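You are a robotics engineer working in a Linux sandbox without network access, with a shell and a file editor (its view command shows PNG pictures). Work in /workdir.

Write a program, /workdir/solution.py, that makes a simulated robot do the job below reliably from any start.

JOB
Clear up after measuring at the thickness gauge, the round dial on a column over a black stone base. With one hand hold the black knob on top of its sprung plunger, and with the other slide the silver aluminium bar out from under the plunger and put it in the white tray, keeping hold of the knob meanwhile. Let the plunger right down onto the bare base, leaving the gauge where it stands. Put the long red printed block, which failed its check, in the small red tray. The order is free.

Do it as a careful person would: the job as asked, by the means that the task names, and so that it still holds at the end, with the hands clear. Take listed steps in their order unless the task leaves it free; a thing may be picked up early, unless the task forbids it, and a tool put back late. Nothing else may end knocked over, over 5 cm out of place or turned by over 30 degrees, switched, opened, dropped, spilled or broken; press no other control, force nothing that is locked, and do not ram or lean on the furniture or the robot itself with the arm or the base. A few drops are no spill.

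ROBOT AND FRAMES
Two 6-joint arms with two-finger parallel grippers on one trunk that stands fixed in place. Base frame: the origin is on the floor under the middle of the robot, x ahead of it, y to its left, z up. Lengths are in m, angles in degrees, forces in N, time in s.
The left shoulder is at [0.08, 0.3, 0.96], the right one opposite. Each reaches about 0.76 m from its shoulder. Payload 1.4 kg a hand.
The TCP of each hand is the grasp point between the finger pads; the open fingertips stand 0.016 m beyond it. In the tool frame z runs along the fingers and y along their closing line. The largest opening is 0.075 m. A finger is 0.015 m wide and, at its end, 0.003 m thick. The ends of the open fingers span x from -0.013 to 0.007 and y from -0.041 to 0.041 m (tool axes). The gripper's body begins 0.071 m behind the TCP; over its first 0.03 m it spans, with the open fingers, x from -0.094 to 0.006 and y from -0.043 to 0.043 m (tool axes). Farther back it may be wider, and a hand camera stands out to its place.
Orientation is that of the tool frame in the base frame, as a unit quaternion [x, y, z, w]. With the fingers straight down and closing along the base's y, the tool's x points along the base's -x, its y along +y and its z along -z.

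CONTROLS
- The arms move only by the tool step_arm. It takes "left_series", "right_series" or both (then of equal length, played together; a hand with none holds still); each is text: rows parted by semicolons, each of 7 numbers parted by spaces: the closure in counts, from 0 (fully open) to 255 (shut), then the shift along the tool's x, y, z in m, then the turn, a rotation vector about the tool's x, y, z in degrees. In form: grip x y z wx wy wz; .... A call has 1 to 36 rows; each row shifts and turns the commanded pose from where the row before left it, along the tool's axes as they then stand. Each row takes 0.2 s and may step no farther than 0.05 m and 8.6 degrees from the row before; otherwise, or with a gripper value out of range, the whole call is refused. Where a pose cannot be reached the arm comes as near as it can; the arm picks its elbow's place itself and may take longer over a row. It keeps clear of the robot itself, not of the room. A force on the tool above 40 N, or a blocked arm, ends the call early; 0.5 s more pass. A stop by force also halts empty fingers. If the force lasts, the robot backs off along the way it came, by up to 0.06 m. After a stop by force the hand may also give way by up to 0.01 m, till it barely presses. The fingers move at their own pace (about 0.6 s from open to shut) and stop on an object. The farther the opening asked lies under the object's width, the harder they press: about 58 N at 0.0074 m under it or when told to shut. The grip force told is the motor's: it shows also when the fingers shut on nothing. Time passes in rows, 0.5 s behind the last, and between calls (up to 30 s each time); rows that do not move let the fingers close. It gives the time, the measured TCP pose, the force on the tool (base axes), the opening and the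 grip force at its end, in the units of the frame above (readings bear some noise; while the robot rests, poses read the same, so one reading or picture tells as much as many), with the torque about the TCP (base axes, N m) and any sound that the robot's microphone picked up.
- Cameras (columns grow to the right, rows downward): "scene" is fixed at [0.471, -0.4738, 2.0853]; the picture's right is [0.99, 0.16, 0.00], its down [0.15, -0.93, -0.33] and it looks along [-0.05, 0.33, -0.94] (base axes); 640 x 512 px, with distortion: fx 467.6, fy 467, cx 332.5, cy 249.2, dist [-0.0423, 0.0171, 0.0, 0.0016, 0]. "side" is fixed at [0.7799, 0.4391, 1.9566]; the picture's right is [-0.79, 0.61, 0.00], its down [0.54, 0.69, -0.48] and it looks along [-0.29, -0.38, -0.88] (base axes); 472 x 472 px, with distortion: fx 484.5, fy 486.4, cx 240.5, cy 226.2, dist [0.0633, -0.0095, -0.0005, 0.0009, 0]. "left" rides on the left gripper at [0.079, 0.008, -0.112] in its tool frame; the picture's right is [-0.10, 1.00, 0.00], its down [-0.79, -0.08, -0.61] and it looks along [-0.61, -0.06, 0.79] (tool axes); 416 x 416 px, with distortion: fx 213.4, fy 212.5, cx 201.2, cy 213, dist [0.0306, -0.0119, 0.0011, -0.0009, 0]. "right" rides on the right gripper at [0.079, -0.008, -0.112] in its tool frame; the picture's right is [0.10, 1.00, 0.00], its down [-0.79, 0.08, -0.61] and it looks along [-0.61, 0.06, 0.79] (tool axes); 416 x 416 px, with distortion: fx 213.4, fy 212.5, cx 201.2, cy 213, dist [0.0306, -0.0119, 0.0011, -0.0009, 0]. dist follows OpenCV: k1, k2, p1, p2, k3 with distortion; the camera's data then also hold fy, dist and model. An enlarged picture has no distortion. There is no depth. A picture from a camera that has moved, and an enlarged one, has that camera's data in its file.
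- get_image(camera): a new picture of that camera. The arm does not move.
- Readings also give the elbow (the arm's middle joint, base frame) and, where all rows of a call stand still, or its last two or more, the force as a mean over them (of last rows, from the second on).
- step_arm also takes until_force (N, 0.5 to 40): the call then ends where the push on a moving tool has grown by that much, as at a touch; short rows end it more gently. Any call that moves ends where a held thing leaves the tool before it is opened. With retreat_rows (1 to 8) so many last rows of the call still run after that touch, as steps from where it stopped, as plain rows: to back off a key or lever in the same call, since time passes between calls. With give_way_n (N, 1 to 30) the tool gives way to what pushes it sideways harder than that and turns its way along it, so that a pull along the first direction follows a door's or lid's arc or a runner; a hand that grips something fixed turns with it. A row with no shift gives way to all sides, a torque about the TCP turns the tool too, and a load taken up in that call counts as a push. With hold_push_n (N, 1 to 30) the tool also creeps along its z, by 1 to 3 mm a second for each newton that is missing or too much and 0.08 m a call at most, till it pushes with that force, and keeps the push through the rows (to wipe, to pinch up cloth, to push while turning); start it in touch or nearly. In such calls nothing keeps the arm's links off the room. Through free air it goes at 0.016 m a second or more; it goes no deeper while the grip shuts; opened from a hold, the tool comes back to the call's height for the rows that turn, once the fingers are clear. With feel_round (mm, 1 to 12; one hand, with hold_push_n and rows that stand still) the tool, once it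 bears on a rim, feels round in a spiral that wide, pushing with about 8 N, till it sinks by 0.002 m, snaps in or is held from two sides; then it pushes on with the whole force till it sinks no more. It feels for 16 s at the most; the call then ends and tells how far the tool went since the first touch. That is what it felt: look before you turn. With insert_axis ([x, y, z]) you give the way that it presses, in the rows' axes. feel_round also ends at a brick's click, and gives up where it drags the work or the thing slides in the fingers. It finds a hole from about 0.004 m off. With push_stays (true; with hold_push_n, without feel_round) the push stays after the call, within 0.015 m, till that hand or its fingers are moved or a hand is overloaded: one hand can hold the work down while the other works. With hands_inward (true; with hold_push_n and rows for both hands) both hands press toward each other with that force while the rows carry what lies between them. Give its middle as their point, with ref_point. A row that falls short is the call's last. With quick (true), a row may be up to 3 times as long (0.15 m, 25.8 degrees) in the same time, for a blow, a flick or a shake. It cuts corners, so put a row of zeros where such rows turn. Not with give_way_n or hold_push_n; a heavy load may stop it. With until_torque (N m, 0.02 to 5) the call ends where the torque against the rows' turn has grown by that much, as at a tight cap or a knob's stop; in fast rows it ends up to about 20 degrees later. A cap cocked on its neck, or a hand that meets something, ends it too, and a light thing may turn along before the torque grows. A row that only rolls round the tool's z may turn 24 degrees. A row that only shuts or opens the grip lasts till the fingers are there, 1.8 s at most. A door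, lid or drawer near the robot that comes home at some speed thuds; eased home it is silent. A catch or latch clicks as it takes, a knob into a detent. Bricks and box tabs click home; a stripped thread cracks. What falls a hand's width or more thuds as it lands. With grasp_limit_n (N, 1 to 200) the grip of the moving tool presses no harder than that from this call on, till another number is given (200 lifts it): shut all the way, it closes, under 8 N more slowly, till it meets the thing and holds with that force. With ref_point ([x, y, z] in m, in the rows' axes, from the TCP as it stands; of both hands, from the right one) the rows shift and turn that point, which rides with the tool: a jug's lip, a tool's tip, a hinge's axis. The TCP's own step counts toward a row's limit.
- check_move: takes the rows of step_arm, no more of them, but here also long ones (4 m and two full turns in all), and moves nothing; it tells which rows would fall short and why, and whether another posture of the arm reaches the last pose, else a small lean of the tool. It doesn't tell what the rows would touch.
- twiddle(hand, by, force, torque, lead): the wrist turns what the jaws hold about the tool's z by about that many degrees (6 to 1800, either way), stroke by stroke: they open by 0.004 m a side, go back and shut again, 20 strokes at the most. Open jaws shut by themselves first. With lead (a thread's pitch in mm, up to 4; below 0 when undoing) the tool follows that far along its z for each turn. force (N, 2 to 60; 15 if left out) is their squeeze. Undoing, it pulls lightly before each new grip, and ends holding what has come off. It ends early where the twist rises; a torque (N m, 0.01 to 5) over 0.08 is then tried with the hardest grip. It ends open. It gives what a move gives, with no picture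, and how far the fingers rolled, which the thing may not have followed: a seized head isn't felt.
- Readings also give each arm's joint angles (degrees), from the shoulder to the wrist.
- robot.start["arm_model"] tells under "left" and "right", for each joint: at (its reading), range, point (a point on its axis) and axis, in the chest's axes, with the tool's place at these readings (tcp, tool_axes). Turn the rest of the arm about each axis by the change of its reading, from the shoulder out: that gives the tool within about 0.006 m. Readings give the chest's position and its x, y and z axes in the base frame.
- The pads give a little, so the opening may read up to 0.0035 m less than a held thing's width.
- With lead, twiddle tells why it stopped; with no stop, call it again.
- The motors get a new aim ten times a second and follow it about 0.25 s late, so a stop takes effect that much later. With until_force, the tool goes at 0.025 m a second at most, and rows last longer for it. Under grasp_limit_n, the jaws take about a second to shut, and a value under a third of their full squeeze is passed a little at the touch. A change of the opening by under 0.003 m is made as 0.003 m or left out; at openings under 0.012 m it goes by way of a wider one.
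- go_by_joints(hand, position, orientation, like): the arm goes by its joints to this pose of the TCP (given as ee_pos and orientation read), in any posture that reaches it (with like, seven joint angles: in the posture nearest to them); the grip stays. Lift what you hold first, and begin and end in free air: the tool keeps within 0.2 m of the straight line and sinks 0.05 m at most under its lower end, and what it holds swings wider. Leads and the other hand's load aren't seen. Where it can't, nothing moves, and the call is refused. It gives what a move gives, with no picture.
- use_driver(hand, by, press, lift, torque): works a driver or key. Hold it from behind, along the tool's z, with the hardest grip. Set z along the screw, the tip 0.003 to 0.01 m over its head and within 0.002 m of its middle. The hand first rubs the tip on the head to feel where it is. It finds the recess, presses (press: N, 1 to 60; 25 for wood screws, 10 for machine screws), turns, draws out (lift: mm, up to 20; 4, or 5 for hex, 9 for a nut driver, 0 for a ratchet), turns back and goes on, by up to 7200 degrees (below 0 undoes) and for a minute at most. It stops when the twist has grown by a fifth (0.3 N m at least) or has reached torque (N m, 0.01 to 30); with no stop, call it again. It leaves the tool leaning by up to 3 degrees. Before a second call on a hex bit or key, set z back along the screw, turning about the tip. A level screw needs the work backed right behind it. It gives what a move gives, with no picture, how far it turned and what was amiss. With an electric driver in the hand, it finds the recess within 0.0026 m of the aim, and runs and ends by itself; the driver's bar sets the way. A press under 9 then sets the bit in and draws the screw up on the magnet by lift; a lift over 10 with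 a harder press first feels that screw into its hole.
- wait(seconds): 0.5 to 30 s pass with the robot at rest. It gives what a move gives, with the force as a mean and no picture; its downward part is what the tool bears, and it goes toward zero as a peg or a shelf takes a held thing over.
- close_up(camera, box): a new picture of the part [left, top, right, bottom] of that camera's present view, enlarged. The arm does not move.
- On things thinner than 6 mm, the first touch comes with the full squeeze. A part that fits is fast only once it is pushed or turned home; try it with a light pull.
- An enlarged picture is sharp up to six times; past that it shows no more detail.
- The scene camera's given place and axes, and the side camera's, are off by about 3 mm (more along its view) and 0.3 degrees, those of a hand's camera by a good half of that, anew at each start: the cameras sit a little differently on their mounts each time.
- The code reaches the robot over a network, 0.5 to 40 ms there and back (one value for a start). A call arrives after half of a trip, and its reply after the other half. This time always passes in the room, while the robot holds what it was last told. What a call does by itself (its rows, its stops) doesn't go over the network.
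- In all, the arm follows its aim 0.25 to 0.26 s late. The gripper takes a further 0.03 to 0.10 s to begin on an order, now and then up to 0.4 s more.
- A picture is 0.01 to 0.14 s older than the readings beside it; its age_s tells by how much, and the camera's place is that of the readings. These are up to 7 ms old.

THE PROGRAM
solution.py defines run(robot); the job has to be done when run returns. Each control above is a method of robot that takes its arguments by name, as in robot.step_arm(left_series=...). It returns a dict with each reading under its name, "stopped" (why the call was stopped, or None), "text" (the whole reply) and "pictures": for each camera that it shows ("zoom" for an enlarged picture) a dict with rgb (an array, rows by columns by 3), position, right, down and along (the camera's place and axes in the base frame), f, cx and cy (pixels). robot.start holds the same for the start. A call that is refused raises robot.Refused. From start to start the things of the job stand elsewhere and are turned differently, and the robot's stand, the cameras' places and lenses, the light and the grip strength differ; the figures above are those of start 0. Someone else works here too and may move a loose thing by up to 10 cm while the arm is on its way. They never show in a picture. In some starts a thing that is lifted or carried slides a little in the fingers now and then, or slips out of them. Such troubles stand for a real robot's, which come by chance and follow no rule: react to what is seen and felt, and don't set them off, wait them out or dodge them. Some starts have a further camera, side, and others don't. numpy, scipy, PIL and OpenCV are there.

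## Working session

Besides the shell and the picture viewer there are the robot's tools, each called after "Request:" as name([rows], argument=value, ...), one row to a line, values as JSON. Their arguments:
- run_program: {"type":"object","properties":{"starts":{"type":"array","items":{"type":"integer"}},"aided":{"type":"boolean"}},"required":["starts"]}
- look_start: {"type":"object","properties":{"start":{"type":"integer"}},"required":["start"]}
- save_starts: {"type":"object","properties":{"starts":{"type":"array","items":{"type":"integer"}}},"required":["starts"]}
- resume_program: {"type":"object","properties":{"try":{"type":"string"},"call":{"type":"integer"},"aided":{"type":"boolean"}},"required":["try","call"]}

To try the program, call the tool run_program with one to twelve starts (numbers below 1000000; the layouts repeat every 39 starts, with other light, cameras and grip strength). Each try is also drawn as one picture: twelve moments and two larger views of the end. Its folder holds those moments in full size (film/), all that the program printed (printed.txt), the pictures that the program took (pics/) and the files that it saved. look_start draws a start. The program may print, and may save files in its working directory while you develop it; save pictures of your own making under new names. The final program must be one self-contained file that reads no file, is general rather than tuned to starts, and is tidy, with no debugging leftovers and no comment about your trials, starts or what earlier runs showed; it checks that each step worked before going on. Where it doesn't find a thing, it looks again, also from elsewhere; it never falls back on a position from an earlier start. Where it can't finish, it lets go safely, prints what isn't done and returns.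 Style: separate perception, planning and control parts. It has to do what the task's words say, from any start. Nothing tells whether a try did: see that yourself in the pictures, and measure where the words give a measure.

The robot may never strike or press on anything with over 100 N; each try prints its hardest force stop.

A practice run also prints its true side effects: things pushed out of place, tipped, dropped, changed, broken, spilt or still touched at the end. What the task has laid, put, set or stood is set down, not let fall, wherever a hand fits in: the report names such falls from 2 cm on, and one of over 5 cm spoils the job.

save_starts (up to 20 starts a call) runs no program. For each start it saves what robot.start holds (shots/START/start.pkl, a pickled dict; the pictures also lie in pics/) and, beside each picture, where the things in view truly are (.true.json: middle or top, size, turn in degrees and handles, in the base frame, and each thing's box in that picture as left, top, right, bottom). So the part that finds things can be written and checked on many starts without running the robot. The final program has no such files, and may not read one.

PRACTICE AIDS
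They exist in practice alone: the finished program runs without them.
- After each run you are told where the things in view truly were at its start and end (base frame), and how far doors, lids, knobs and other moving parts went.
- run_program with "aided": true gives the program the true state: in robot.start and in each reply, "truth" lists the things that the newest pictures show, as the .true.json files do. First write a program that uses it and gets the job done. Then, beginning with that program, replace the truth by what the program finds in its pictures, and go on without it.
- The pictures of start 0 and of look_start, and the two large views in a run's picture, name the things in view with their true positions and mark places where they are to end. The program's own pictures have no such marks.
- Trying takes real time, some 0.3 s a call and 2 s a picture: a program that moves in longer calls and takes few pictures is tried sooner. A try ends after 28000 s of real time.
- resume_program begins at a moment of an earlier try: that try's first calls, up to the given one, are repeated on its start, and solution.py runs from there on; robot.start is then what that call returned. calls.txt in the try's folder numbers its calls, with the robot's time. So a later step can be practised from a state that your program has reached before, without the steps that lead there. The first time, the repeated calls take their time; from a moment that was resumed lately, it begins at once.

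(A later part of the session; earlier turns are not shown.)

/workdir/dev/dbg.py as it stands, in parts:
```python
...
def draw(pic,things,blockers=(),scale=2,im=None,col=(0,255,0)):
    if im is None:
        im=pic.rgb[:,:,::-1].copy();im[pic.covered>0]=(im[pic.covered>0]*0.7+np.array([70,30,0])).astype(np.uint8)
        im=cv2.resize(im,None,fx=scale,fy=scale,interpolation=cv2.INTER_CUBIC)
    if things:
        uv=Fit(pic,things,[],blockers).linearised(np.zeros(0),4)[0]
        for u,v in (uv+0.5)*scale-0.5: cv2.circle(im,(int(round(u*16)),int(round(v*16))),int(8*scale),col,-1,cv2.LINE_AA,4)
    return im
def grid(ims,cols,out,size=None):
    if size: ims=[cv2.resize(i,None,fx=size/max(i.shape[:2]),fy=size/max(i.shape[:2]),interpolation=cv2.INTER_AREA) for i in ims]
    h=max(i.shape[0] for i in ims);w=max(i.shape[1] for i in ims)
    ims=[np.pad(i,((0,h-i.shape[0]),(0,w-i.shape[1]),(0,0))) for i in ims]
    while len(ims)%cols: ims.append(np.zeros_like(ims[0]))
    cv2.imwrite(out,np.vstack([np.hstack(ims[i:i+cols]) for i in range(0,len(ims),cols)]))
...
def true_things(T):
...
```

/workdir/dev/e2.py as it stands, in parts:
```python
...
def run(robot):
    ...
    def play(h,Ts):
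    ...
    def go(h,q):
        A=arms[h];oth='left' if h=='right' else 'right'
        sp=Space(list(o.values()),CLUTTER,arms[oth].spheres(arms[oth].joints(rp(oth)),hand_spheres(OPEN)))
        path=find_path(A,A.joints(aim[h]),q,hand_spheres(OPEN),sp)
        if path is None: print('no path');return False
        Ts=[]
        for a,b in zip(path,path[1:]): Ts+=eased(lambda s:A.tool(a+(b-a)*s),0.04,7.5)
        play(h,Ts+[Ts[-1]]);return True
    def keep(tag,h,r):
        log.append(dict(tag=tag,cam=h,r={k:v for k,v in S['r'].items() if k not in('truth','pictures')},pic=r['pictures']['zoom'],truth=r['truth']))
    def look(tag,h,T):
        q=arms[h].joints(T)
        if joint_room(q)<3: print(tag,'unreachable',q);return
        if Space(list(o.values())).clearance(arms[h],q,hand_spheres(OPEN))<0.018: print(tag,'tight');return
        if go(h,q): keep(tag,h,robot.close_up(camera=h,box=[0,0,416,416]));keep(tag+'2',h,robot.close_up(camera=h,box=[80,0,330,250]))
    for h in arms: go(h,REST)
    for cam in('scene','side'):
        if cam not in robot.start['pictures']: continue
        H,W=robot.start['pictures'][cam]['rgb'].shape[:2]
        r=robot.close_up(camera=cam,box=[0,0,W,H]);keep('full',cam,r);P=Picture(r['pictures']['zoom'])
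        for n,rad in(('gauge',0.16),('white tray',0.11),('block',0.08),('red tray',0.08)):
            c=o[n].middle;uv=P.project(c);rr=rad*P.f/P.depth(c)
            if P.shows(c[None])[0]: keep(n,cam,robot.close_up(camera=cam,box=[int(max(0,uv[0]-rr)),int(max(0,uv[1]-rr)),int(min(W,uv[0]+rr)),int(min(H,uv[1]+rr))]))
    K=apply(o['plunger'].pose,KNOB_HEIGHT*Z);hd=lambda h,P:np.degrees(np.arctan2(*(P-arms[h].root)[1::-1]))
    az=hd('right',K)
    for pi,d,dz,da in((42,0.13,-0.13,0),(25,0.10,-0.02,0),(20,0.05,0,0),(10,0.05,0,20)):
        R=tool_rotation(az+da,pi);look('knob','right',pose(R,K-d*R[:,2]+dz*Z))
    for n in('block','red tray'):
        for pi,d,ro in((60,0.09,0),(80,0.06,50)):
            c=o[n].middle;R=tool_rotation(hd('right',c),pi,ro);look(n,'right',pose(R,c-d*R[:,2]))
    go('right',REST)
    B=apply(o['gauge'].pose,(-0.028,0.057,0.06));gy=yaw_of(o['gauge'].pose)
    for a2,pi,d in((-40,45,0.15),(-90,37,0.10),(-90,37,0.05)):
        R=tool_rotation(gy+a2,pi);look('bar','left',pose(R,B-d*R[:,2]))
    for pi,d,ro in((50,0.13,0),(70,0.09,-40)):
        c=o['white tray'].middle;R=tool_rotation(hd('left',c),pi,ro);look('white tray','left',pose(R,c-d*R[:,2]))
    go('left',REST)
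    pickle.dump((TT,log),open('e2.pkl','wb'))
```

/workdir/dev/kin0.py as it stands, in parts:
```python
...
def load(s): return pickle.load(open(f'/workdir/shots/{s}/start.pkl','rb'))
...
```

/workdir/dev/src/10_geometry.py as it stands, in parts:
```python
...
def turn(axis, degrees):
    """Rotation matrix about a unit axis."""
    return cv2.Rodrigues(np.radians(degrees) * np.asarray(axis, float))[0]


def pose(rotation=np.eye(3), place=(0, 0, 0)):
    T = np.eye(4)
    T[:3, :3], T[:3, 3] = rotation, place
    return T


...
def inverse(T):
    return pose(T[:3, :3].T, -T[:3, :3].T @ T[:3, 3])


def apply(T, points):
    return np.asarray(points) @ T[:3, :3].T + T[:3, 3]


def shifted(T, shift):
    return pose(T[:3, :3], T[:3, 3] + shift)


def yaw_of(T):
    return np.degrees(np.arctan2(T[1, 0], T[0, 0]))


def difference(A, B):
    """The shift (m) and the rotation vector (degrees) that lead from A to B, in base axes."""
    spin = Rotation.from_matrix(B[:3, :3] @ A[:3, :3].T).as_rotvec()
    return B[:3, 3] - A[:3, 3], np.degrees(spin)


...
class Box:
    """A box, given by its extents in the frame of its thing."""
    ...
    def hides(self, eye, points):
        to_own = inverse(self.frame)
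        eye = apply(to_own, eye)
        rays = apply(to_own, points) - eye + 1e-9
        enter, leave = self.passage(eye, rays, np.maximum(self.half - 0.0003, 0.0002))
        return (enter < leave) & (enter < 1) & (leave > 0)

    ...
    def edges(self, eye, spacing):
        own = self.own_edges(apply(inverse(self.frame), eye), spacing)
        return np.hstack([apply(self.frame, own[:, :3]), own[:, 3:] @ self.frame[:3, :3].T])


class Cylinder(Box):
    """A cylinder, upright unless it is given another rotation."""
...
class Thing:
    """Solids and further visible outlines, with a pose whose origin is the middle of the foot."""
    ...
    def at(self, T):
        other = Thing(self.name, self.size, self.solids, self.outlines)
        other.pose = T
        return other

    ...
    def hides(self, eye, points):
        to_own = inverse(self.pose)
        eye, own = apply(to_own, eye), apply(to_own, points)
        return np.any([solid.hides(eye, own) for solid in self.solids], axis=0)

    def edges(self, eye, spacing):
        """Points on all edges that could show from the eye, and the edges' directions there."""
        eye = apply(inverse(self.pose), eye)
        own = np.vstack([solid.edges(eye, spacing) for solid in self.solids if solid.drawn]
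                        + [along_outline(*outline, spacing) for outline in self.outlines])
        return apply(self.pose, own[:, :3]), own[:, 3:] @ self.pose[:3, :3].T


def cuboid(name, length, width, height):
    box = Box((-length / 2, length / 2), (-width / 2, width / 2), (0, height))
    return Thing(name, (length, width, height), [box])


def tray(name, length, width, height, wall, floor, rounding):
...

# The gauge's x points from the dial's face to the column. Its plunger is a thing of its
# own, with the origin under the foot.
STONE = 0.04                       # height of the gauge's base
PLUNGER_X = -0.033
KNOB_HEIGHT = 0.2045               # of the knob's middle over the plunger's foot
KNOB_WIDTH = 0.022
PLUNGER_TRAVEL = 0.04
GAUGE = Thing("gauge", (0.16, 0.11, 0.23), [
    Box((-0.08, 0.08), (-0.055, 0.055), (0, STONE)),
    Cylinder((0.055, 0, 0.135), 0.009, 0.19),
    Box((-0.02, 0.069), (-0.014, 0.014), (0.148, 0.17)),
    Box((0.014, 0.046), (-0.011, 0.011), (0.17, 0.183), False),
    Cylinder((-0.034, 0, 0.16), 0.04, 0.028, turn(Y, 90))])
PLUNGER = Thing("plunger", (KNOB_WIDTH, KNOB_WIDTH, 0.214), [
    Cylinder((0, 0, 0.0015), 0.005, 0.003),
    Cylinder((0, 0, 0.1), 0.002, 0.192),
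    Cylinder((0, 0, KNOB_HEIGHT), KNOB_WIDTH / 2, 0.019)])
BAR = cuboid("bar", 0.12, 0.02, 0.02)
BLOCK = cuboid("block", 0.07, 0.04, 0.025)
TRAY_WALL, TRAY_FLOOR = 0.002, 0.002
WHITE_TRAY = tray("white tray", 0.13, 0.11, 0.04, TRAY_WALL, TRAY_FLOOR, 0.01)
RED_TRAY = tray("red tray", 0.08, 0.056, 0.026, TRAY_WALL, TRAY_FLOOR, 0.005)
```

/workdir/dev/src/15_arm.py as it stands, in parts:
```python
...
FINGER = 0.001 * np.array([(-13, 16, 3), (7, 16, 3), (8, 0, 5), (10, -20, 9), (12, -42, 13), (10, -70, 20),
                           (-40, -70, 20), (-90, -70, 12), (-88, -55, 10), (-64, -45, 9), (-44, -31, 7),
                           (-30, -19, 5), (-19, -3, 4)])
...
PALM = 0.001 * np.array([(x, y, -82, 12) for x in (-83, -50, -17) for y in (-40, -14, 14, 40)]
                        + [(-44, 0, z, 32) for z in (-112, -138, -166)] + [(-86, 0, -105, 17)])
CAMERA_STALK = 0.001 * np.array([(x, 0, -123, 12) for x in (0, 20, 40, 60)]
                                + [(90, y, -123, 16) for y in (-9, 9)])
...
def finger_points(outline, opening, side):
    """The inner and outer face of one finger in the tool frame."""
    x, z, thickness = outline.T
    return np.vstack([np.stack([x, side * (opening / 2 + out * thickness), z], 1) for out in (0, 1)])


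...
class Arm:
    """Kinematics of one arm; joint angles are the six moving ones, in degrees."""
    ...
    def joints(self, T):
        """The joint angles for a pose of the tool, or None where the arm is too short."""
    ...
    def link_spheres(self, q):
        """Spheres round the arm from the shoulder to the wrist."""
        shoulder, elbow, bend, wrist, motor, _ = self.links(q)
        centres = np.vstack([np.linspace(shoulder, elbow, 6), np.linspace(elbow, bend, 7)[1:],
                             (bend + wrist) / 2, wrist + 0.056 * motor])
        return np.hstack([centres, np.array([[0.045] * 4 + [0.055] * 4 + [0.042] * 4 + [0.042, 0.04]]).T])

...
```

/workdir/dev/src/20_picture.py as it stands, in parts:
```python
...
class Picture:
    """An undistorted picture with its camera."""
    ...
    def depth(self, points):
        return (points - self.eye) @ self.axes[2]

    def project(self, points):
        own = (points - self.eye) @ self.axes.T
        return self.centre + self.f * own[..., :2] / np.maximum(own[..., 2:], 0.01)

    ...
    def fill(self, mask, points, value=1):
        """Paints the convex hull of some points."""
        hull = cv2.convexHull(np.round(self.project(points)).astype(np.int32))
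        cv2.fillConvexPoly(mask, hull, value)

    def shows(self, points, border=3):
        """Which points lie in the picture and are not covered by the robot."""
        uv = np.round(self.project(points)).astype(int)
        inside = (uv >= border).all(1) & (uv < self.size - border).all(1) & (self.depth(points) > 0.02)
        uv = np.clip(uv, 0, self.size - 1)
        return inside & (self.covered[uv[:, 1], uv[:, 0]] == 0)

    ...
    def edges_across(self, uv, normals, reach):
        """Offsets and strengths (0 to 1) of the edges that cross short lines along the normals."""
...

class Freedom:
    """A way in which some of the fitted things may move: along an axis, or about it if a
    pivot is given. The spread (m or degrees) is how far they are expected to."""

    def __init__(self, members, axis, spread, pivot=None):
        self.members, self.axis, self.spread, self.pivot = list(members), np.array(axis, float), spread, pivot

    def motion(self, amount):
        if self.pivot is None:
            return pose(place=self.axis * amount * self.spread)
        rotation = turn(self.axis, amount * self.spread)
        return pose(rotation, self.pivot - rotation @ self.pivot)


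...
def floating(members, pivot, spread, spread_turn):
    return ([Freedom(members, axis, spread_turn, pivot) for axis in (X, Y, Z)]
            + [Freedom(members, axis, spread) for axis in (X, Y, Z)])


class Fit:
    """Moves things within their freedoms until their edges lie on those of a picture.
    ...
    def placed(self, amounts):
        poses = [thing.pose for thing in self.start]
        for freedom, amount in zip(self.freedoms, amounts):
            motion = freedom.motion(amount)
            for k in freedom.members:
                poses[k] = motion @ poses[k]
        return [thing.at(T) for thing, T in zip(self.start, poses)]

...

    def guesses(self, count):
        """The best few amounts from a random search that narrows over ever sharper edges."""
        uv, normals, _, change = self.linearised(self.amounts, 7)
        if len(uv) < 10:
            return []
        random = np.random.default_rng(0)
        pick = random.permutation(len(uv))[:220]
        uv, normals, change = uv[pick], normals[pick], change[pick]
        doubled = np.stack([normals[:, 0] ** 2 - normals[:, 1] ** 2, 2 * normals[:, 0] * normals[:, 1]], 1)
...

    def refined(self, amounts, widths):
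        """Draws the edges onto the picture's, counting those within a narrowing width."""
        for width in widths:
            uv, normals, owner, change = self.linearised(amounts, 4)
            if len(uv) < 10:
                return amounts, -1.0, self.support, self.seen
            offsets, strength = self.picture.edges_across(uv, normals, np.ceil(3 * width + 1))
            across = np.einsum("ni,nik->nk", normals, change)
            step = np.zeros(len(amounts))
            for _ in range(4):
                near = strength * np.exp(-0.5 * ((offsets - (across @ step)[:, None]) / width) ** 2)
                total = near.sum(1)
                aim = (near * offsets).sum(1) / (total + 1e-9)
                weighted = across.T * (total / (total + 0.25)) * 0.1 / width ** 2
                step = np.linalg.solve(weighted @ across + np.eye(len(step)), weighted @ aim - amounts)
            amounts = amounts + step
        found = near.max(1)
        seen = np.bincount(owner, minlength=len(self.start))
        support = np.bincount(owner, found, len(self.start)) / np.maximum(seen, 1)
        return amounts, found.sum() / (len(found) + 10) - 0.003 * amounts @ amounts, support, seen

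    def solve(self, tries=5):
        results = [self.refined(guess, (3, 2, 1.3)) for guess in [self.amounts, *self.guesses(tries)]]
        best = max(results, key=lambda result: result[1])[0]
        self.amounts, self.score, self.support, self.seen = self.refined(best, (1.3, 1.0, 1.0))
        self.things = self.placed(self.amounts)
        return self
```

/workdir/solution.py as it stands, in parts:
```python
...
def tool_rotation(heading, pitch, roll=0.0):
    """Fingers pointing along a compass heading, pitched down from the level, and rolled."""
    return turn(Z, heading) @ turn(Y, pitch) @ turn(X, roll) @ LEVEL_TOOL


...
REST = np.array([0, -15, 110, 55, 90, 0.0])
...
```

```bash
cd /workdir/dev; cat > cal1.py <<'E'
from dbg import *
arms={h:Arm(h) for h in('left','right')}
rp=lambda r,h:pose(Rotation.from_quat(r[h+'_orientation']).as_matrix(),r[h+'_ee_pos'])
def cover(pic,r,cam):
    for h,A in arms.items():
        T=rp(r,h);w=r[h+'_grip_width']
        for sd in(-1,1):
            pic.fill(pic.covered,apply(T,finger_points(FINGER,w,sd)))
        S=np.vstack([np.hstack([apply(T,PALM[:,:3]),PALM[:,3:]])]+([np.hstack([apply(T,CAMERA_STALK[:,:3]),CAMERA_STALK[:,3:]]),A.link_spheres(A.joints(T))] if cam!=h else []))
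        for s in S:
            d=pic.depth(s[:3])
            if d>0.03: cv2.circle(pic.covered,tuple(int(v) for v in pic.project(s[:3])),int((s[3]+(0.002 if cam==h else 0.008))*pic.f/d),1,-1)
    pic.covered=cv2.dilate(pic.covered,np.ones((7,7),np.uint8))
if __name__=='__main__':
  out=[];ims=[]
  for s in(0,2,5,36):
    TT,log=pickle.load(open(f'../runs/005_start{s}/e2.pkl','rb'));o=true_things(TT);last=None
    for e in log:
        tag,cam=e['tag'],e['cam']
        if tag=='full': continue
        p=Picture(e['pic']);cover(p,e['r'],cam)
        names=['gauge','plunger','bar'] if tag.rstrip('2') in('gauge','knob','bar') else [tag.rstrip('2')]
        th=[o[n] for n in names];m=range(len(th));bl=[v for k,v in o.items() if k not in names]
        if cam in arms:
            T=rp(e['r'],cam);fr=floating(m,T[:3,3],0.006,3)
        else: fr=floating(m,th[0].middle,0.008,0.5)
        F=Fit(p,th,fr,bl).solve()
        M=F.things[0].pose@inverse(th[0].pose)
        out.append((s,tag,cam,names,e,F.things,F.score))
        if cam in arms:
            Tt=inverse(M)@T;sh,sp=difference(T,Tt);q=arms[cam].joints(T);qt=arms[cam].joints(Tt)
            print(s,tag,cam,f'{F.score:.2f}',F.seen.sum(),np.round(sh*1000,1),np.round(sp@T[:3,:3],1),'q',np.round(q),'dq',None if qt is None else np.round(qt-q,1))
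            if s in(0,36) and not tag.endswith('2'): ims.append(draw(p,F.things,bl,1))
  pickle.dump([(s,tag,cam,names,e,[t.pose for t in th],sc) for s,tag,cam,names,e,th,sc in out],open('/tmp/cal.pkl','wb'))
  grid(ims[:12],4,'../view/a.png')
E
python3 cal1.py | grep -v '^\(2\|36\) '
```

```text
0 knob right 0.65 462 [-3.5 -5.  -6. ] [ 3.5 -0.2 -3. ] q [33.  0. 92. 40. 90.  0.] dq [ 1.8 -1.6  3.1 -1.7  4.8 -1.7]
0 knob2 right 0.60 730 [-3.3 -5.5 -6. ] [ 3.3 -0.3 -2.9] q [33.  0. 92. 40. 90.  0.] dq [ 1.6 -1.7  3.3 -1.9  4.5 -1.8]
0 knob right 0.57 244 [-2.6 -4.8 -1. ] [ 2.3  2.3 -3.2] q [32. -7. 96. 27. 90.  0.] dq [ 1.3  0.7 -2.1  3.8  3.5 -2.6]
0 knob2 right 0.53 429 [-5.1 -5.1 -7.6] [ 2.8 -0.3 -3.1] q [32. -7. 96. 27. 90.  0.] dq [ 1.7 -2.   3.8 -2.   4.4 -2.4]
0 knob right 0.54 240 [ 0.6 -1.  -5. ] [ 2.8  1.7 -2.6] q [33. -2. 96. 16. 90.  0.] dq [ 1.6  0.9 -1.   1.8  4.3 -2. ]
0 knob2 right 0.55 410 [-0.6 -1.3 -6.5] [ 3.1  1.1 -2.2] q [33. -2. 96. 16. 90.  0.] dq [ 1.7  0.2  0.4  0.5  4.7 -1.5]
0 knob right 0.53 291 [-0.  -1.2 -4.1] [ 3.2  3.5 -1.9] q [ 21.  -2. 106.  -2.  59.  -6.] dq [ 1.8 -0.1 -1.9  5.2  5.3 -3.1]
0 knob2 right 0.59 475 [-3.3 -4.9 -5. ] [ 4.1  1.9 -1.8] q [ 21.  -2. 106.  -2.  59.  -6.] dq [ 1.6 -1.9  1.4  1.9  5.9 -2.1]
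0 block right 0.71 76 [-5.1 -2.3 -2.2] [ 2.1  0.2 -1.8] q [ -3.   8. 105.  37.  90.  -0.] dq [ 0.8 -0.8  1.4 -0.4  2.5 -1.1]
0 block2 right 0.83 130 [-8.5 -0.8 -0.3] [ 2.5 -0.3 -2.5] q [ -3.   8. 105.  37.  90.  -0.] dq [ 1.3 -2.   2.5 -0.7  3.1 -1.4]
0 block right 0.74 105 [-7.9  0.4 -1.6] [ 1.6 -0.5 -2.5] q [-8. 31. 75. 63. 89. 45.] dq [ 0.7 -0.9  1.4  0.2  1.6 -1.8]
0 block2 right 0.73 174 [-8.5 -0.7 -0.7] [ 0.5  0.6 -3.7] q [-8. 31. 75. 63. 89. 45.] dq [ 0.  -0.7  1.2  0.3 -0.  -3.7]
0 red tray right 0.67 167 [-9.3  4.2  1.1] [ 2.   1.5 -2.5] q [-19.  36.  65.  49.  90.   0.] dq [ 1.1 -1.1  1.   1.5  2.5 -1.5]
0 red tray2 right 0.63 283 [-7.7  4.2  2.2] [ 2.4  2.6 -3.1] q [-19.  36.  65.  49.  90.   0.] dq [ 1.4  0.7 -2.3  4.3  3.1 -1.9]
0 bar left 0.65 402 [-5.7 10.4 -1.1] [ 1.2  1.  -1.7] q [ 25.   0. 103.  33.  80. -10.] dq [-2.  -0.9  0.6  1.9 -2.3 -0. ]
0 bar2 left 0.64 570 [-6.4 10.7 -2. ] [ 1.1  0.7 -1.6] q [ 25.   0. 103.  33.  80. -10.] dq [-1.9 -1.3  1.3  1.2 -2.3 -0. ]
0 bar left 0.57 344 [-1.6 10.3  3.4] [ 0.5 -0.6 -2.2] q [ 10.  36.  63.  66.  39. -73.] dq [-1.5  0.9 -2.1  3.7 -1.  -0.6]
0 bar2 left 0.60 466 [-1.8 11.9  2.4] [ 0.5 -1.1 -2.2] q [ 10.  36.  63.  66.  39. -73.] dq [-1.9  0.7 -1.4  3.3 -1.6 -1.1]
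0 bar left 0.59 333 [-0.3 14.3  2.2] [ 0.5 -0.7 -2.5] q [ 15.  37.  69.  54.  39. -66.] dq [-2.   0.7 -1.5  3.6 -1.5 -0.8]
0 bar2 left 0.64 456 [-0.1 15.9  2. ] [ 0.7 -1.  -2.3] q [ 15.  37.  69.  54.  39. -66.] dq [-2.3  0.9 -1.8  4.2 -1.9 -1.6]
0 white tray left 0.52 274 [-4.1 -2.8 -0.5] [ 0.4  1.7 -1.3] q [ -1.   5. 106.  29.  90.  -0.] dq [ 0.1  0.4 -1.1  2.4 -0.3  1.4]
0 white tray2 left 0.54 458 [-12.2  -5.2   5.5] [-0.2  2.5 -2.7] q [ -1.   5. 106.  29.  90.  -0.] dq [ 0.6 -0.8 -1.5  4.9  0.6  3.1]
0 white tray left 0.64 306 [-2.6 -0.6  5.6] [-0.5  2.6 -2.2] q [-4. 32. 67. 60. 89. 36.] dq [-0.6  2.  -4.7  5.1 -1.3  1.6]
0 white tray2 left 0.63 525 [-2.6 -0.4  3.3] [ 0.4  2.  -2. ] q [-4. 32. 67. 60. 89. 36.] dq [-0.7  0.7 -1.9  2.5 -1.8  1.3]
5 knob right 0.66 466 [ -0.1  -7.9 -15.1] [-0.1  3.3 -0.3] q [41. 14. 76. 42. 90.  0.] dq [-0.9  1.1  0.2  1.9 -0.7 -0.9]
5 knob2 right 0.62 753 [ -1.4  -6.3 -15.8] [ 0.3  3.  -0. ] q [41. 14. 76. 42. 90.  0.] dq [-0.5  0.8  0.9  1.3 -0.  -0.3]
5 knob right 0.61 328 [ -0.1  -6.3 -20.4] [-0.6  2.6 -0.6] q [41.  6. 83. 27. 90.  0.] dq [-1.  -0.   2.8 -0.2 -1.5 -1. ]
5 knob2 right 0.57 555 [  0.4  -5.9 -21. ] [-0.6  2.5 -0.5] q [41.  6. 83. 27. 90.  0.] dq [-1.   0.   2.9 -0.4 -1.5 -0.9]
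5 knob right 0.56 282 [  2.6  -2.8 -18.9] [-0.   4.1  0.3] q [41. 11. 82. 17. 90.  0.] dq [-0.6  2.  -1.5  3.5 -0.6  0.1]
5 knob2 right 0.55 486 [  2.8  -4.7 -19.3] [-1.   4.1 -0.6] q [41. 11. 82. 17. 90.  0.] dq [-1.1  1.8 -1.1  3.4 -2.  -1.1]
5 knob right 0.56 300 [ -1.6  -9.2 -15.3] [0.7 4.9 1.9] q [31. 11. 93. -2. 61. -5.] dq [-0.5  0.3 -1.5  6.7  0.7 -0.9]
5 knob2 right 0.54 512 [ -2.4 -11.8 -16.4] [0.4 3.7 2.1] q [31. 11. 93. -2. 61. -5.] dq [-1.  -0.4  0.8  4.  -0.2 -0.3]
5 block right 0.73 79 [-4.1  1.9 -8.1] [-0.8  1.7  0.2] q [ 3. 24. 85. 41. 90. -0.] dq [-0.   0.8  0.2  0.8 -0.8  0.1]
5 block2 right 0.85 129 [-5.8  1.4 -5.9] [-0.5  2.1  0.5] q [ 3. 24. 85. 41. 90. -0.] dq [-0.   0.7 -0.3  1.8 -0.5  0.4]
5 block right 0.77 105 [-7.8  1.9 -7.2] [ 0.5  2.5 -0.2] q [-1. 57. 31. 81. 90. 46.] dq [-0.3 -0.5  2.8 -0.2 -1.5 -0.5]
5 block2 right 0.76 177 [-7.3  2.1 -6.5] [1.4 2.9 0.1] q [-1. 57. 31. 81. 90. 46.] dq [-0.2  2.5 -3.3  3.7 -1.1 -0.1]
5 red tray right 0.67 171 [-4.2  3.2 -6.4] [-0.5  2.7 -0. ] q [ -3.   7. 107.  37.  90.   1.] dq [ 0.3  1.6 -1.1  2.3 -0.4  0.2]
5 red tray2 right 0.73 293 [-5.2  3.1 -6.2] [-0.7  2.5  0.4] q [ -3.   7. 107.  37.  90.   1.] dq [ 0.   1.1 -0.6  1.9 -0.8  0.4]
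5 red tray right 0.63 197 [-0.8  6.2  1.5] [2.9 3.6 0.3] q [-8. 29. 78. 62. 89. 45.] dq [ 0.6  4.3 -7.   7.2 -0.4  0.8]
5 red tray2 right 0.70 345 [-0.8  5.   2.5] [2.4 4.3 0.6] q [-8. 29. 78. 62. 89. 45.] dq [ 0.1  4.5 -7.3  7.6 -1.4  0.6]
5 bar left 0.55 398 [ -2.8   9.9 -13.2] [ 2.1  5.3 -1.3] q [  8.  -5. 107.  38.  68. -24.] dq [-1.5  4.  -3.6  6.2 -0.6 -2.3]
5 bar2 left 0.55 551 [ -2.5  10.6 -15.4] [ 2.4  4.8 -1.3] q [  8.  -5. 107.  38.  68. -24.] dq [-1.9  3.9 -2.8  5.3 -1.3 -2.6]
5 bar left 0.54 318 [-3.  1. -3.] [-0.   2.6 -3.9] q [  2.  39.  66.  72.  38. -86.] dq [ 0.7 -0.  -0.3 -0.   2.6  4.6]
5 bar2 left 0.62 412 [ 2.4  8.1 -3.4] [ 3.2  0.  -3.5] q [  2.  39.  66.  72.  38. -86.] dq [ -1.1   6.6 -10.4  10.3  -0.1  -2.3]
5 white tray left 0.53 233 [ -5.5   2.8 -12.4] [0.9 7.9 1.7] q [ -0.   7. 104.  30.  90.  -0.] dq [-0.6  5.4 -6.7  9.2 -1.  -2.3]
5 white tray2 left 0.48 409 [ -6.2   2.3 -11.8] [0.6 7.7 1.7] q [ -0.   7. 104.  30.  90.  -0.] dq [-0.4  5.1 -6.4  9.1 -0.6 -2.1]
5 white tray left 0.59 276 [-5.8 -1.1 -6.8] [-3.2  6.3  1.3] q [-4. 35. 63. 62. 89. 36.] dq [ -0.2   7.3 -11.5  11.1  -1.1  -1.6]
5 white tray2 left 0.58 487 [-7.6  0.2 -7.6] [-1.8  6.   1.3] q [-4. 35. 63. 62. 89. 36.] dq [-0.7  5.3 -7.6  8.3 -2.1 -2.2]
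```

View /workdir/view/a.png

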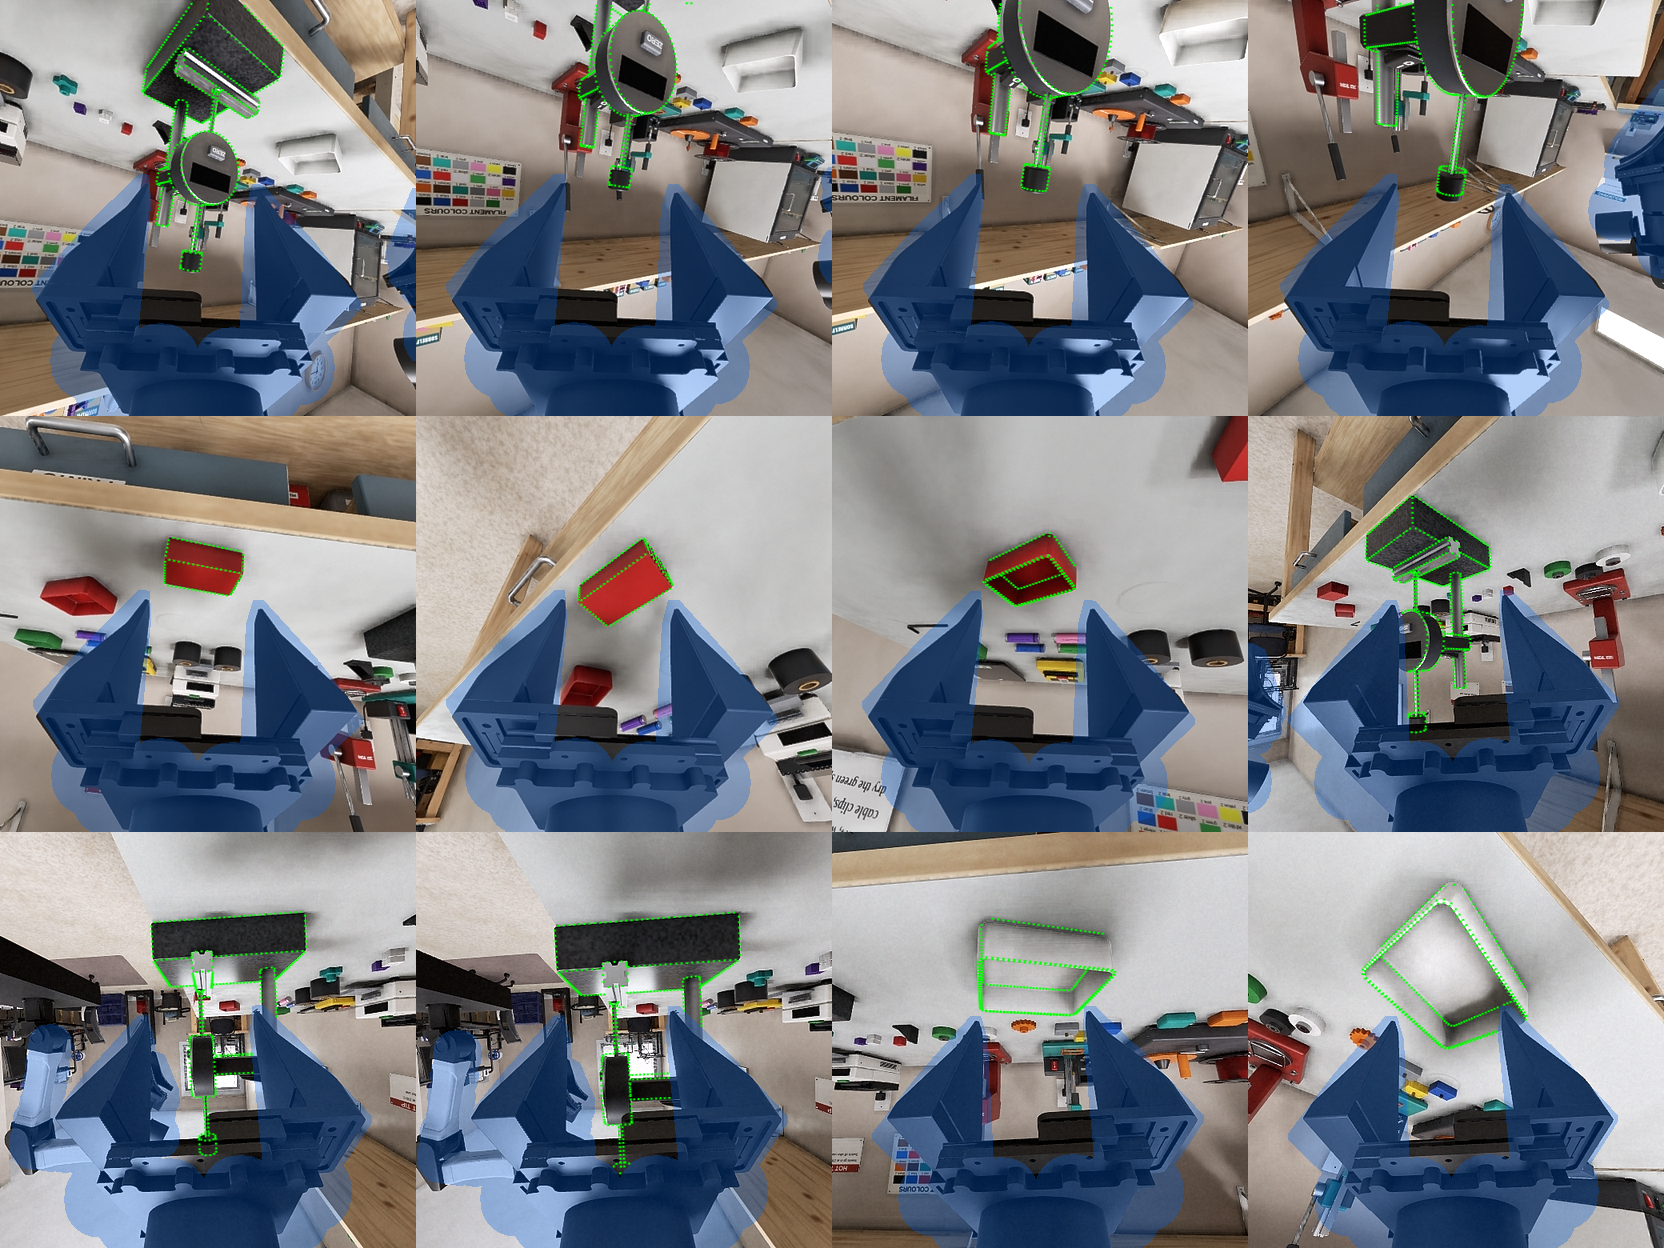

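```bash
cd /workdir/dev; cat > cal2.py <<'E'
from cal1 import *
D=pickle.load(open('/tmp/cal.pkl','rb'))
def gauge(p):
    G=Thing('gauge',(0.16,0.11,0.23),[Box((-p['bx'],p['bx']),(-p['by'],p['by']),(0,0.04)),Cylinder((p['cx'],0,(0.04+p['ct'])/2),p['cr'],p['ct']-0.04),
      Box((p['d1'],p['a1']),(-p['ay'],p['ay']),(p['az0'],p['az1'])),Box((0.014,0.046),(-0.011,0.011),(0.17,0.183),False),Cylinder(((p['d0']+p['d1'])/2,0,p['dz']),p['dr'],p['d1']-p['d0'],turn(Y,90))])
    P=Thing('plunger',(0.022,0.022,0.214),[Cylinder((p['px'],0,p['fh']/2),p['fr'],p['fh']),Cylinder((p['px'],0,0.1),p['rr'],0.192),Cylinder((p['px'],0,(p['k0']+p['k1'])/2),p['kr'],p['k1']-p['k0'])])
    return [G,P,BAR]
P0={'gauge':(gauge,dict(dr=0.038,dz=0.16,d0=-0.048,d1=-0.021,az0=0.15,az1=0.17,ay=0.013,a1=0.069,cx=0.055,cr=0.009,ct=0.23,k0=0.1955,k1=0.214,kr=0.011,px=0,rr=0.002,fr=0.005,fh=0.003,bx=0.08,by=0.055)),
 'white tray':(lambda p:[tray('w',p['l'],p['w'],p['h'],p['wall'],p['floor'],p['r'])],dict(wall=0.002,floor=0.002,r=0.01,h=0.04,l=0.13,w=0.11)),
 'red tray':(lambda p:[tray('r',p['l'],p['w'],p['h'],p['wall'],p['floor'],p['r'])],dict(wall=0.002,floor=0.002,r=0.005,h=0.026,l=0.08,w=0.056)),
 'block':(lambda p:[cuboid('b',p['l'],p['w'],p['h'])],dict(l=0.07,w=0.04,h=0.025))}
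for name in sys.argv[1:]:
    mk,p=P0[name];items=[]
    for s,tag,cam,names,e,poses,sc in D:
        if names[0]!=name or (cam in arms and not tag.endswith('2')): continue
        pic=Picture(e['pic']);cover(pic,e['r'],cam);items.append([pic,poses,cam,rp(e['r'],cam)[:3,3] if cam in arms else None])
    items=items[:26]
    def ev(p,upd=False):
        sh=mk(p);tot=0
        for it in items:
            th=[a.at(T) for a,T in zip(sh,it[1])];m=range(len(th))
            F=Fit(it[0],th,floating(m,it[3],0.006,3) if it[2] in arms else floating(m,th[0].middle,0.003,0.3))
            a,sc,_,_=F.refined(F.amounts,(2,1.3,1.0) if upd else (1.0,));tot+=sc
            if upd: it[1]=[t.pose for t in F.placed(a)]
        return tot/len(items)
    for step in(0.001,0.0005,0.00025):
        ev(p,True);best=ev(p)
        for k in p:
            for sg in(1,-1):
                imp=False
                for _ in range(4):
                    q=dict(p);q[k]+=sg*step
                    if k in('wall','floor','rr','fh') and q[k]<0.0005: break
                    v=ev(q)
                    if v>best: best,p,imp=v,q,True
                    else: break
                if imp: break
        print(name,len(items),round(best,4),{k:round(v*1000,2) for k,v in p.items()},flush=True)
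E
export OMP_NUM_THREADS=1 OPENBLAS_NUM_THREADS=1; python3 cal2.py gauge > /tmp/g.txt & python3 cal2.py 'white tray' 'red tray' block; wait; cat /tmp/g.txt
```

```text
white tray 15 0.6269 {'wall': 2.0, 'floor': 3.0, 'r': 10.0, 'h': 40.0, 'l': 130.0, 'w': 110.0}
white tray 15 0.6357 {'wall': 1.5, 'floor': 3.0, 'r': 10.0, 'h': 40.0, 'l': 129.5, 'w': 110.0}
white tray 15 0.6455 {'wall': 1.75, 'floor': 3.25, 'r': 10.25, 'h': 40.0, 'l': 129.5, 'w': 110.0}
red tray 11 0.6824 {'wall': 2.0, 'floor': 2.0, 'r': 5.0, 'h': 26.0, 'l': 80.0, 'w': 56.0}
red tray 11 0.687 {'wall': 2.0, 'floor': 2.5, 'r': 6.0, 'h': 26.0, 'l': 80.0, 'w': 56.0}
red tray 11 0.6887 {'wall': 2.0, 'floor': 2.5, 'r': 6.0, 'h': 26.0, 'l': 80.0, 'w': 56.0}
block 12 0.8078 {'l': 70.0, 'w': 40.0, 'h': 25.0}
block 12 0.8094 {'l': 70.0, 'w': 40.0, 'h': 25.0}
block 12 0.8174 {'l': 70.0, 'w': 40.0, 'h': 25.0}
gauge 26 0.6685 {'dr': 38.0, 'dz': 160.0, 'd0': -47.0, 'd1': -21.0, 'az0': 152.0, 'az1': 171.0, 'ay': 13.0, 'a1': 69.0, 'cx': 56.0, 'cr': 9.0, 'ct': 230.0, 'k0': 195.5, 'k1': 213.0, 'kr': 11.0, 'px': 0, 'rr': 2.0, 'fr': 3.0, 'fh': 3.0, 'bx': 80.0, 'by': 55.0}
gauge 26 0.6841 {'dr': 38.0, 'dz': 160.0, 'd0': -47.0, 'd1': -21.0, 'az0': 152.0, 'az1': 171.5, 'ay': 13.0, 'a1': 69.5, 'cx': 56.0, 'cr': 9.0, 'ct': 230.0, 'k0': 195.5, 'k1': 213.5, 'kr': 10.5, 'px': 0, 'rr': 2.5, 'fr': 3.0, 'fh': 3.0, 'bx': 79.5, 'by': 54.5}
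gauge 26 0.6917 {'dr': 38.25, 'dz': 159.75, 'd0': -46.75, 'd1': -21.0, 'az0': 151.75, 'az1': 171.25, 'ay': 13.0, 'a1': 70.0, 'cx': 55.75, 'cr': 9.0, 'ct': 230.0, 'k0': 194.75, 'k1': 213.5, 'kr': 10.75, 'px': 0, 'rr': 2.5, 'fr': 3.0, 'fh': 2.75, 'bx': 79.75, 'by': 54.25}
```

```bash
cd /workdir/dev; python3 - <<'E'
import re
f='src/10_geometry.py';s=open(f).read()
a=s.index('# The gauge\'s x points')
s=s[:a]+'''# The gauge's x points from the dial's face to the column. Its plunger is a thing of its
# own, with the origin under the foot.
STONE = 0.04                       # height of the gauge's base
PLUNGER_X = -0.033
KNOB_HEIGHT = 0.2045               # of the knob's middle over the plunger's foot
KNOB_WIDTH = 0.022
PLUNGER_TRAVEL = 0.04
GAUGE = Thing("gauge", (0.16, 0.11, 0.23), [
    Box((-0.08, 0.08), (-0.055, 0.055), (0, STONE)),
    Cylinder((0.056, 0, 0.135), 0.009, 0.19),                             # column
    Box((-0.021, 0.07), (-0.013, 0.013), (0.152, 0.1715)),                # arm
    Box((0.014, 0.046), (-0.011, 0.011), (0.17, 0.184), False),           # power switch
    Cylinder((-0.034, 0, 0.16), 0.0382, 0.026, turn(Y, 90)),              # dial
    Box((-0.0476, -0.047), (-0.025, 0.025), (0.157, 0.179)),              # display
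    Box((-0.053, -0.047), (-0.009, 0.009), (0.137, 0.149), False)])       # zero button
PLUNGER = Thing("plunger", (KNOB_WIDTH, KNOB_WIDTH, 0.214), [
    Cylinder((0, 0, 0.0015), 0.004, 0.003),
    Cylinder((0, 0, 0.1), 0.0023, 0.192),
    Cylinder((0, 0, KNOB_HEIGHT), 0.0109, 0.018)])
BAR = Thing("bar", (0.12, 0.02, 0.02), [
    Box((-0.06, 0.06), (-0.01, 0.01), (0, 0.02)),
    Box((-0.0595, 0.0595), (-0.003, 0.003), (0, 0.02)),                   # the slots' edges
    Box((-0.0595, 0.0595), (-0.01, 0.01), (0.007, 0.013))])
BLOCK = Thing("block", (0.07, 0.04, 0.025), [Box((-0.035, 0.035), (-0.02, 0.02), (0, 0.025))])
TRAY_WALL, TRAY_FLOOR = 0.002, 0.003
WHITE_TRAY = tray("white tray", 0.13, 0.11, 0.04, 0.01)
RED_TRAY = tray("red tray", 0.08, 0.056, 0.026, 0.006)


'''
a=s.index('def cuboid(');b=s.index('# The gauge\'s x points')
s=s[:a]+'''def tray(name, length, width, height, rounding):
    a, b = length / 2, width / 2
    inner_a, inner_b = a - TRAY_WALL, b - TRAY_WALL
    solids = [Box((-inner_a, inner_a), (-inner_b, inner_b), (0, TRAY_FLOOR), False)]
    for sign in (-1, 1):
        solids += [Box(sorted((sign * a, sign * inner_a)), (rounding / 2 - b, b - rounding / 2), (0, height), False),
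                   Box((rounding / 2 - a, a - rounding / 2), sorted((sign * b, sign * inner_b)), (0, height), False)]
    inner = (inner_a, inner_b, rounding - TRAY_WALL)
    outlines = [(a, b, rounding, height), (*inner, height), (a, b, rounding, 0), (*inner, TRAY_FLOOR)]
    return Thing(name, (length, width, height), solids, outlines)


'''+s[b:]
open(f,'w').write(s)
f='src/20_picture.py';s=open(f).read()
a=s.index('class Freedom:');b=s.index('    def guesses(')
s=s[:a]+'''class Freedoms:
    """Ways in which some of the fitted things may move together. Each row of twists is a
    shift (m) and a rotation vector (degrees) about the pivot, as large as is to be expected."""

    def __init__(self, members, pivot, twists):
        self.members, self.pivot, self.twists = list(members), np.asarray(pivot), np.atleast_2d(twists)

    def motion(self, amounts):
        twist = amounts @ self.twists
        rotation = turn(twist[3:], 1)
        return pose(rotation, self.pivot - rotation @ self.pivot + twist[:3])

    def velocities(self, points):
        return self.twists[:, :3] + np.cross(np.radians(self.twists[:, 3:]), (points - self.pivot)[:, None])


def sliding(members, pivot, spread, spread_yaw):
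    """The freedoms of things that lie on a level surface."""
    return Freedoms(members, pivot, np.diag([spread, spread, 0, 0, 0, spread_yaw])[[0, 1, 5]])


def floating(members, pivot, spread, spread_turn):
    return Freedoms(members, pivot, np.diag([spread] * 3 + [spread_turn] * 3))


class Fit:
    """Moves things within their freedoms until their edges lie on those of a picture.
    Afterwards .things holds them as found, .seen how many points of each one's edges are in
    view, and .support which share of these the picture bears out."""

    def __init__(self, picture, things, freedoms, blockers=()):
        self.picture, self.start, self.freedoms, self.blockers = picture, things, freedoms, list(blockers)
        ends = np.cumsum([0] + [len(group.twists) for group in freedoms])
        self.slices = [slice(a, b) for a, b in zip(ends, ends[1:])]
        self.amounts, self.certainty = np.zeros(ends[-1]), np.eye(ends[-1])
        self.things, self.score = things, 0.0
        self.support, self.seen = np.zeros(len(things)), np.zeros(len(things), int)

    def placed(self, amounts):
        poses = [thing.pose for thing in self.start]
        for group, part in zip(self.freedoms, self.slices):
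            motion = group.motion(amounts[part])
            for k in group.members:
                poses[k] = motion @ poses[k]
        return [thing.at(T) for thing, T in zip(self.start, poses)]

    def linearised(self, amounts, spacing):
        """Visible edge points: pixel, normal, owner, and the pixel's change with each amount."""
        picture, things = self.picture, self.placed(amounts)
        parts = [thing.edges(picture.eye, spacing * max(picture.depth(thing.middle), 0.08) / picture.f)
                 for thing in things]
        points, directions = (np.vstack(column) for column in zip(*parts))
        owner = np.repeat(np.arange(len(things)), [len(part[0]) for part in parts])
        uv = picture.project(points)
        tangents = (picture.project(points + 1e-4 * directions) - uv) * (picture.depth(points) / picture.f)[:, None]
        length = np.linalg.norm(tangents, axis=1)
        keep = picture.shows(points) & (length > 0.25e-4)
        for thing in things + self.blockers:
            keep[keep] = ~thing.hides(picture.eye, points[keep])
        points, uv, owner = points[keep], uv[keep], owner[keep]
        normals = (tangents[keep] / length[keep, None])[:, ::-1] * (1, -1)
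        change = np.zeros((len(uv), 2, len(amounts)))
        for group, part in zip(self.freedoms, self.slices):
            own = np.isin(owner, group.members)
            nudged = picture.project(points[own, None] + 0.01 * group.velocities(points[own]))
            change[own, :, part] = (nudged - uv[own, None]).transpose(0, 2, 1) / 0.01
        return uv, normals, owner, change

'''+s[b:]
a=s.index('    def refined(')
s=s[:a]+'''    def refined(self, amounts, widths):
        """A copy whose edges are drawn onto the picture's, counting those within a narrowing width."""
        result = Fit(self.picture, self.start, self.freedoms, self.blockers)
        for width in widths:
            uv, normals, owner, change = self.linearised(amounts, 4)
            if len(uv) < 10:
                return result
            offsets, strength = self.picture.edges_across(uv, normals, np.ceil(3 * width + 1))
            across = np.einsum("ni,nik->nk", normals, change)
            step = np.zeros(len(amounts))
            for _ in range(4):
                near = strength * np.exp(-0.5 * ((offsets - (across @ step)[:, None]) / width) ** 2)
                total = near.sum(1)
                aim = (near * offsets).sum(1) / (total + 1e-9)
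                weighted = across.T * (total / (total + 0.25)) * 0.1 / width ** 2
                certainty = weighted @ across + np.eye(len(step))
                step = np.linalg.solve(certainty, weighted @ aim - amounts)
            amounts = amounts + step
        found = near.max(1)
        result.amounts, result.certainty, result.things = amounts, certainty, self.placed(amounts)
        result.seen = np.bincount(owner, minlength=len(self.start))
        result.support = np.bincount(owner, found, len(self.start)) / np.maximum(result.seen, 1)
        result.score = found.sum() / (len(found) + 10) - 0.003 * amounts @ amounts
        return result

    def solved(self, tries=5):
        results = [self.refined(guess, (3, 2, 1.3)) for guess in [self.amounts, *self.guesses(tries)]]
        return self.refined(max(results, key=lambda result: result.score).amounts, (1.3, 1.0, 1.0))


'''
open(f,'w').write(s)
s=open('cal1.py').read().replace('Fit(p,th,fr,bl).solve()','Fit(p,th,[fr],bl).solved()');open('cal1.py','w').write(s)
s=open('cal2.py').read()
s=s.replace("F=Fit(it[0],th,floating(m,it[3],0.006,3) if it[2] in arms else floating(m,th[0].middle,0.003,0.3))","F=Fit(it[0],th,[floating(m,it[3],0.006,3) if it[2] in arms else floating(m,th[0].middle,0.003,0.3)])")
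s=s.replace("a,sc,_,_=F.refined(F.amounts,(2,1.3,1.0) if upd else (1.0,));tot+=sc","F=F.refined(F.amounts,(2,1.3,1.0) if upd else (1.0,));tot+=F.score").replace("F.placed(a)","F.things")
s=s.replace("P0={","""def disp(p):
    G=Thing('gauge',GAUGE.size,GAUGE.solids[:5]+[Box((p['x0'],-0.047),(-p['y'],p['y']),(p['z0'],p['z1']))]+GAUGE.solids[6:]);return [G,PLUNGER,BAR]
P0={""").replace("P0={'gauge':(gauge,","P0={'gauge':(disp,dict(y=0.025,z0=0.157,z1=0.179,x0=-0.048)),'old':(gauge,")
open('cal2.py','w').write(s)
s=open('e2.py').read()
a=s.index("    for cam in('scene','side')")
open('e3.py','w').write(s[:a]+'''    K=apply(o['plunger'].pose,KNOB_HEIGHT*Z);hd=lambda h,P:np.degrees(np.arctan2(*(P-arms[h].root)[1::-1]))
    B=apply(o['gauge'].pose,(-0.028,0.057,0.06));gy=yaw_of(o['gauge'].pose)
    R1=tool_rotation(hd('right',K),42);R2=tool_rotation(gy-90,37)
    for h,T in(('right',pose(R1,K-0.13*R1[:,2]-0.13*Z)),('left',pose(R2,B-0.07*R2[:,2]))):
        go(h,arms[h].joints(T));keep('a',h,robot.close_up(camera=h,box=[70,0,340,270]));log[-1]['aim']=aim[h]
        for ax in(Y,X,Z):
            for d in(3,3,3,3,-3,-3,-3,-3):
                N=shifted(aim[h],0.001*d*ax);play(h,[N,N]);keep('a',h,robot.close_up(camera=h,box=[70,0,340,270]));log[-1]['aim']=aim[h]
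        go(h,REST)
    pickle.dump((TT,log),open('e3.pkl','wb'))
''')
E
export OMP_NUM_THREADS=1 OPENBLAS_NUM_THREADS=1; python3 cal1.py > /tmp/c1.txt; python3 cal2.py gauge;  cat src/*.py e3.py > ../solution.py
```

```text
gauge 26 0.6742 {'y': 27.0, 'z0': 157.0, 'z1': 182.0, 'x0': -48.0}
gauge 26 0.6843 {'y': 26.5, 'z0': 159.0, 'z1': 181.5, 'x0': -48.0}
gauge 26 0.6928 {'y': 26.5, 'z0': 159.75, 'z1': 181.75, 'x0': -47.75}
```

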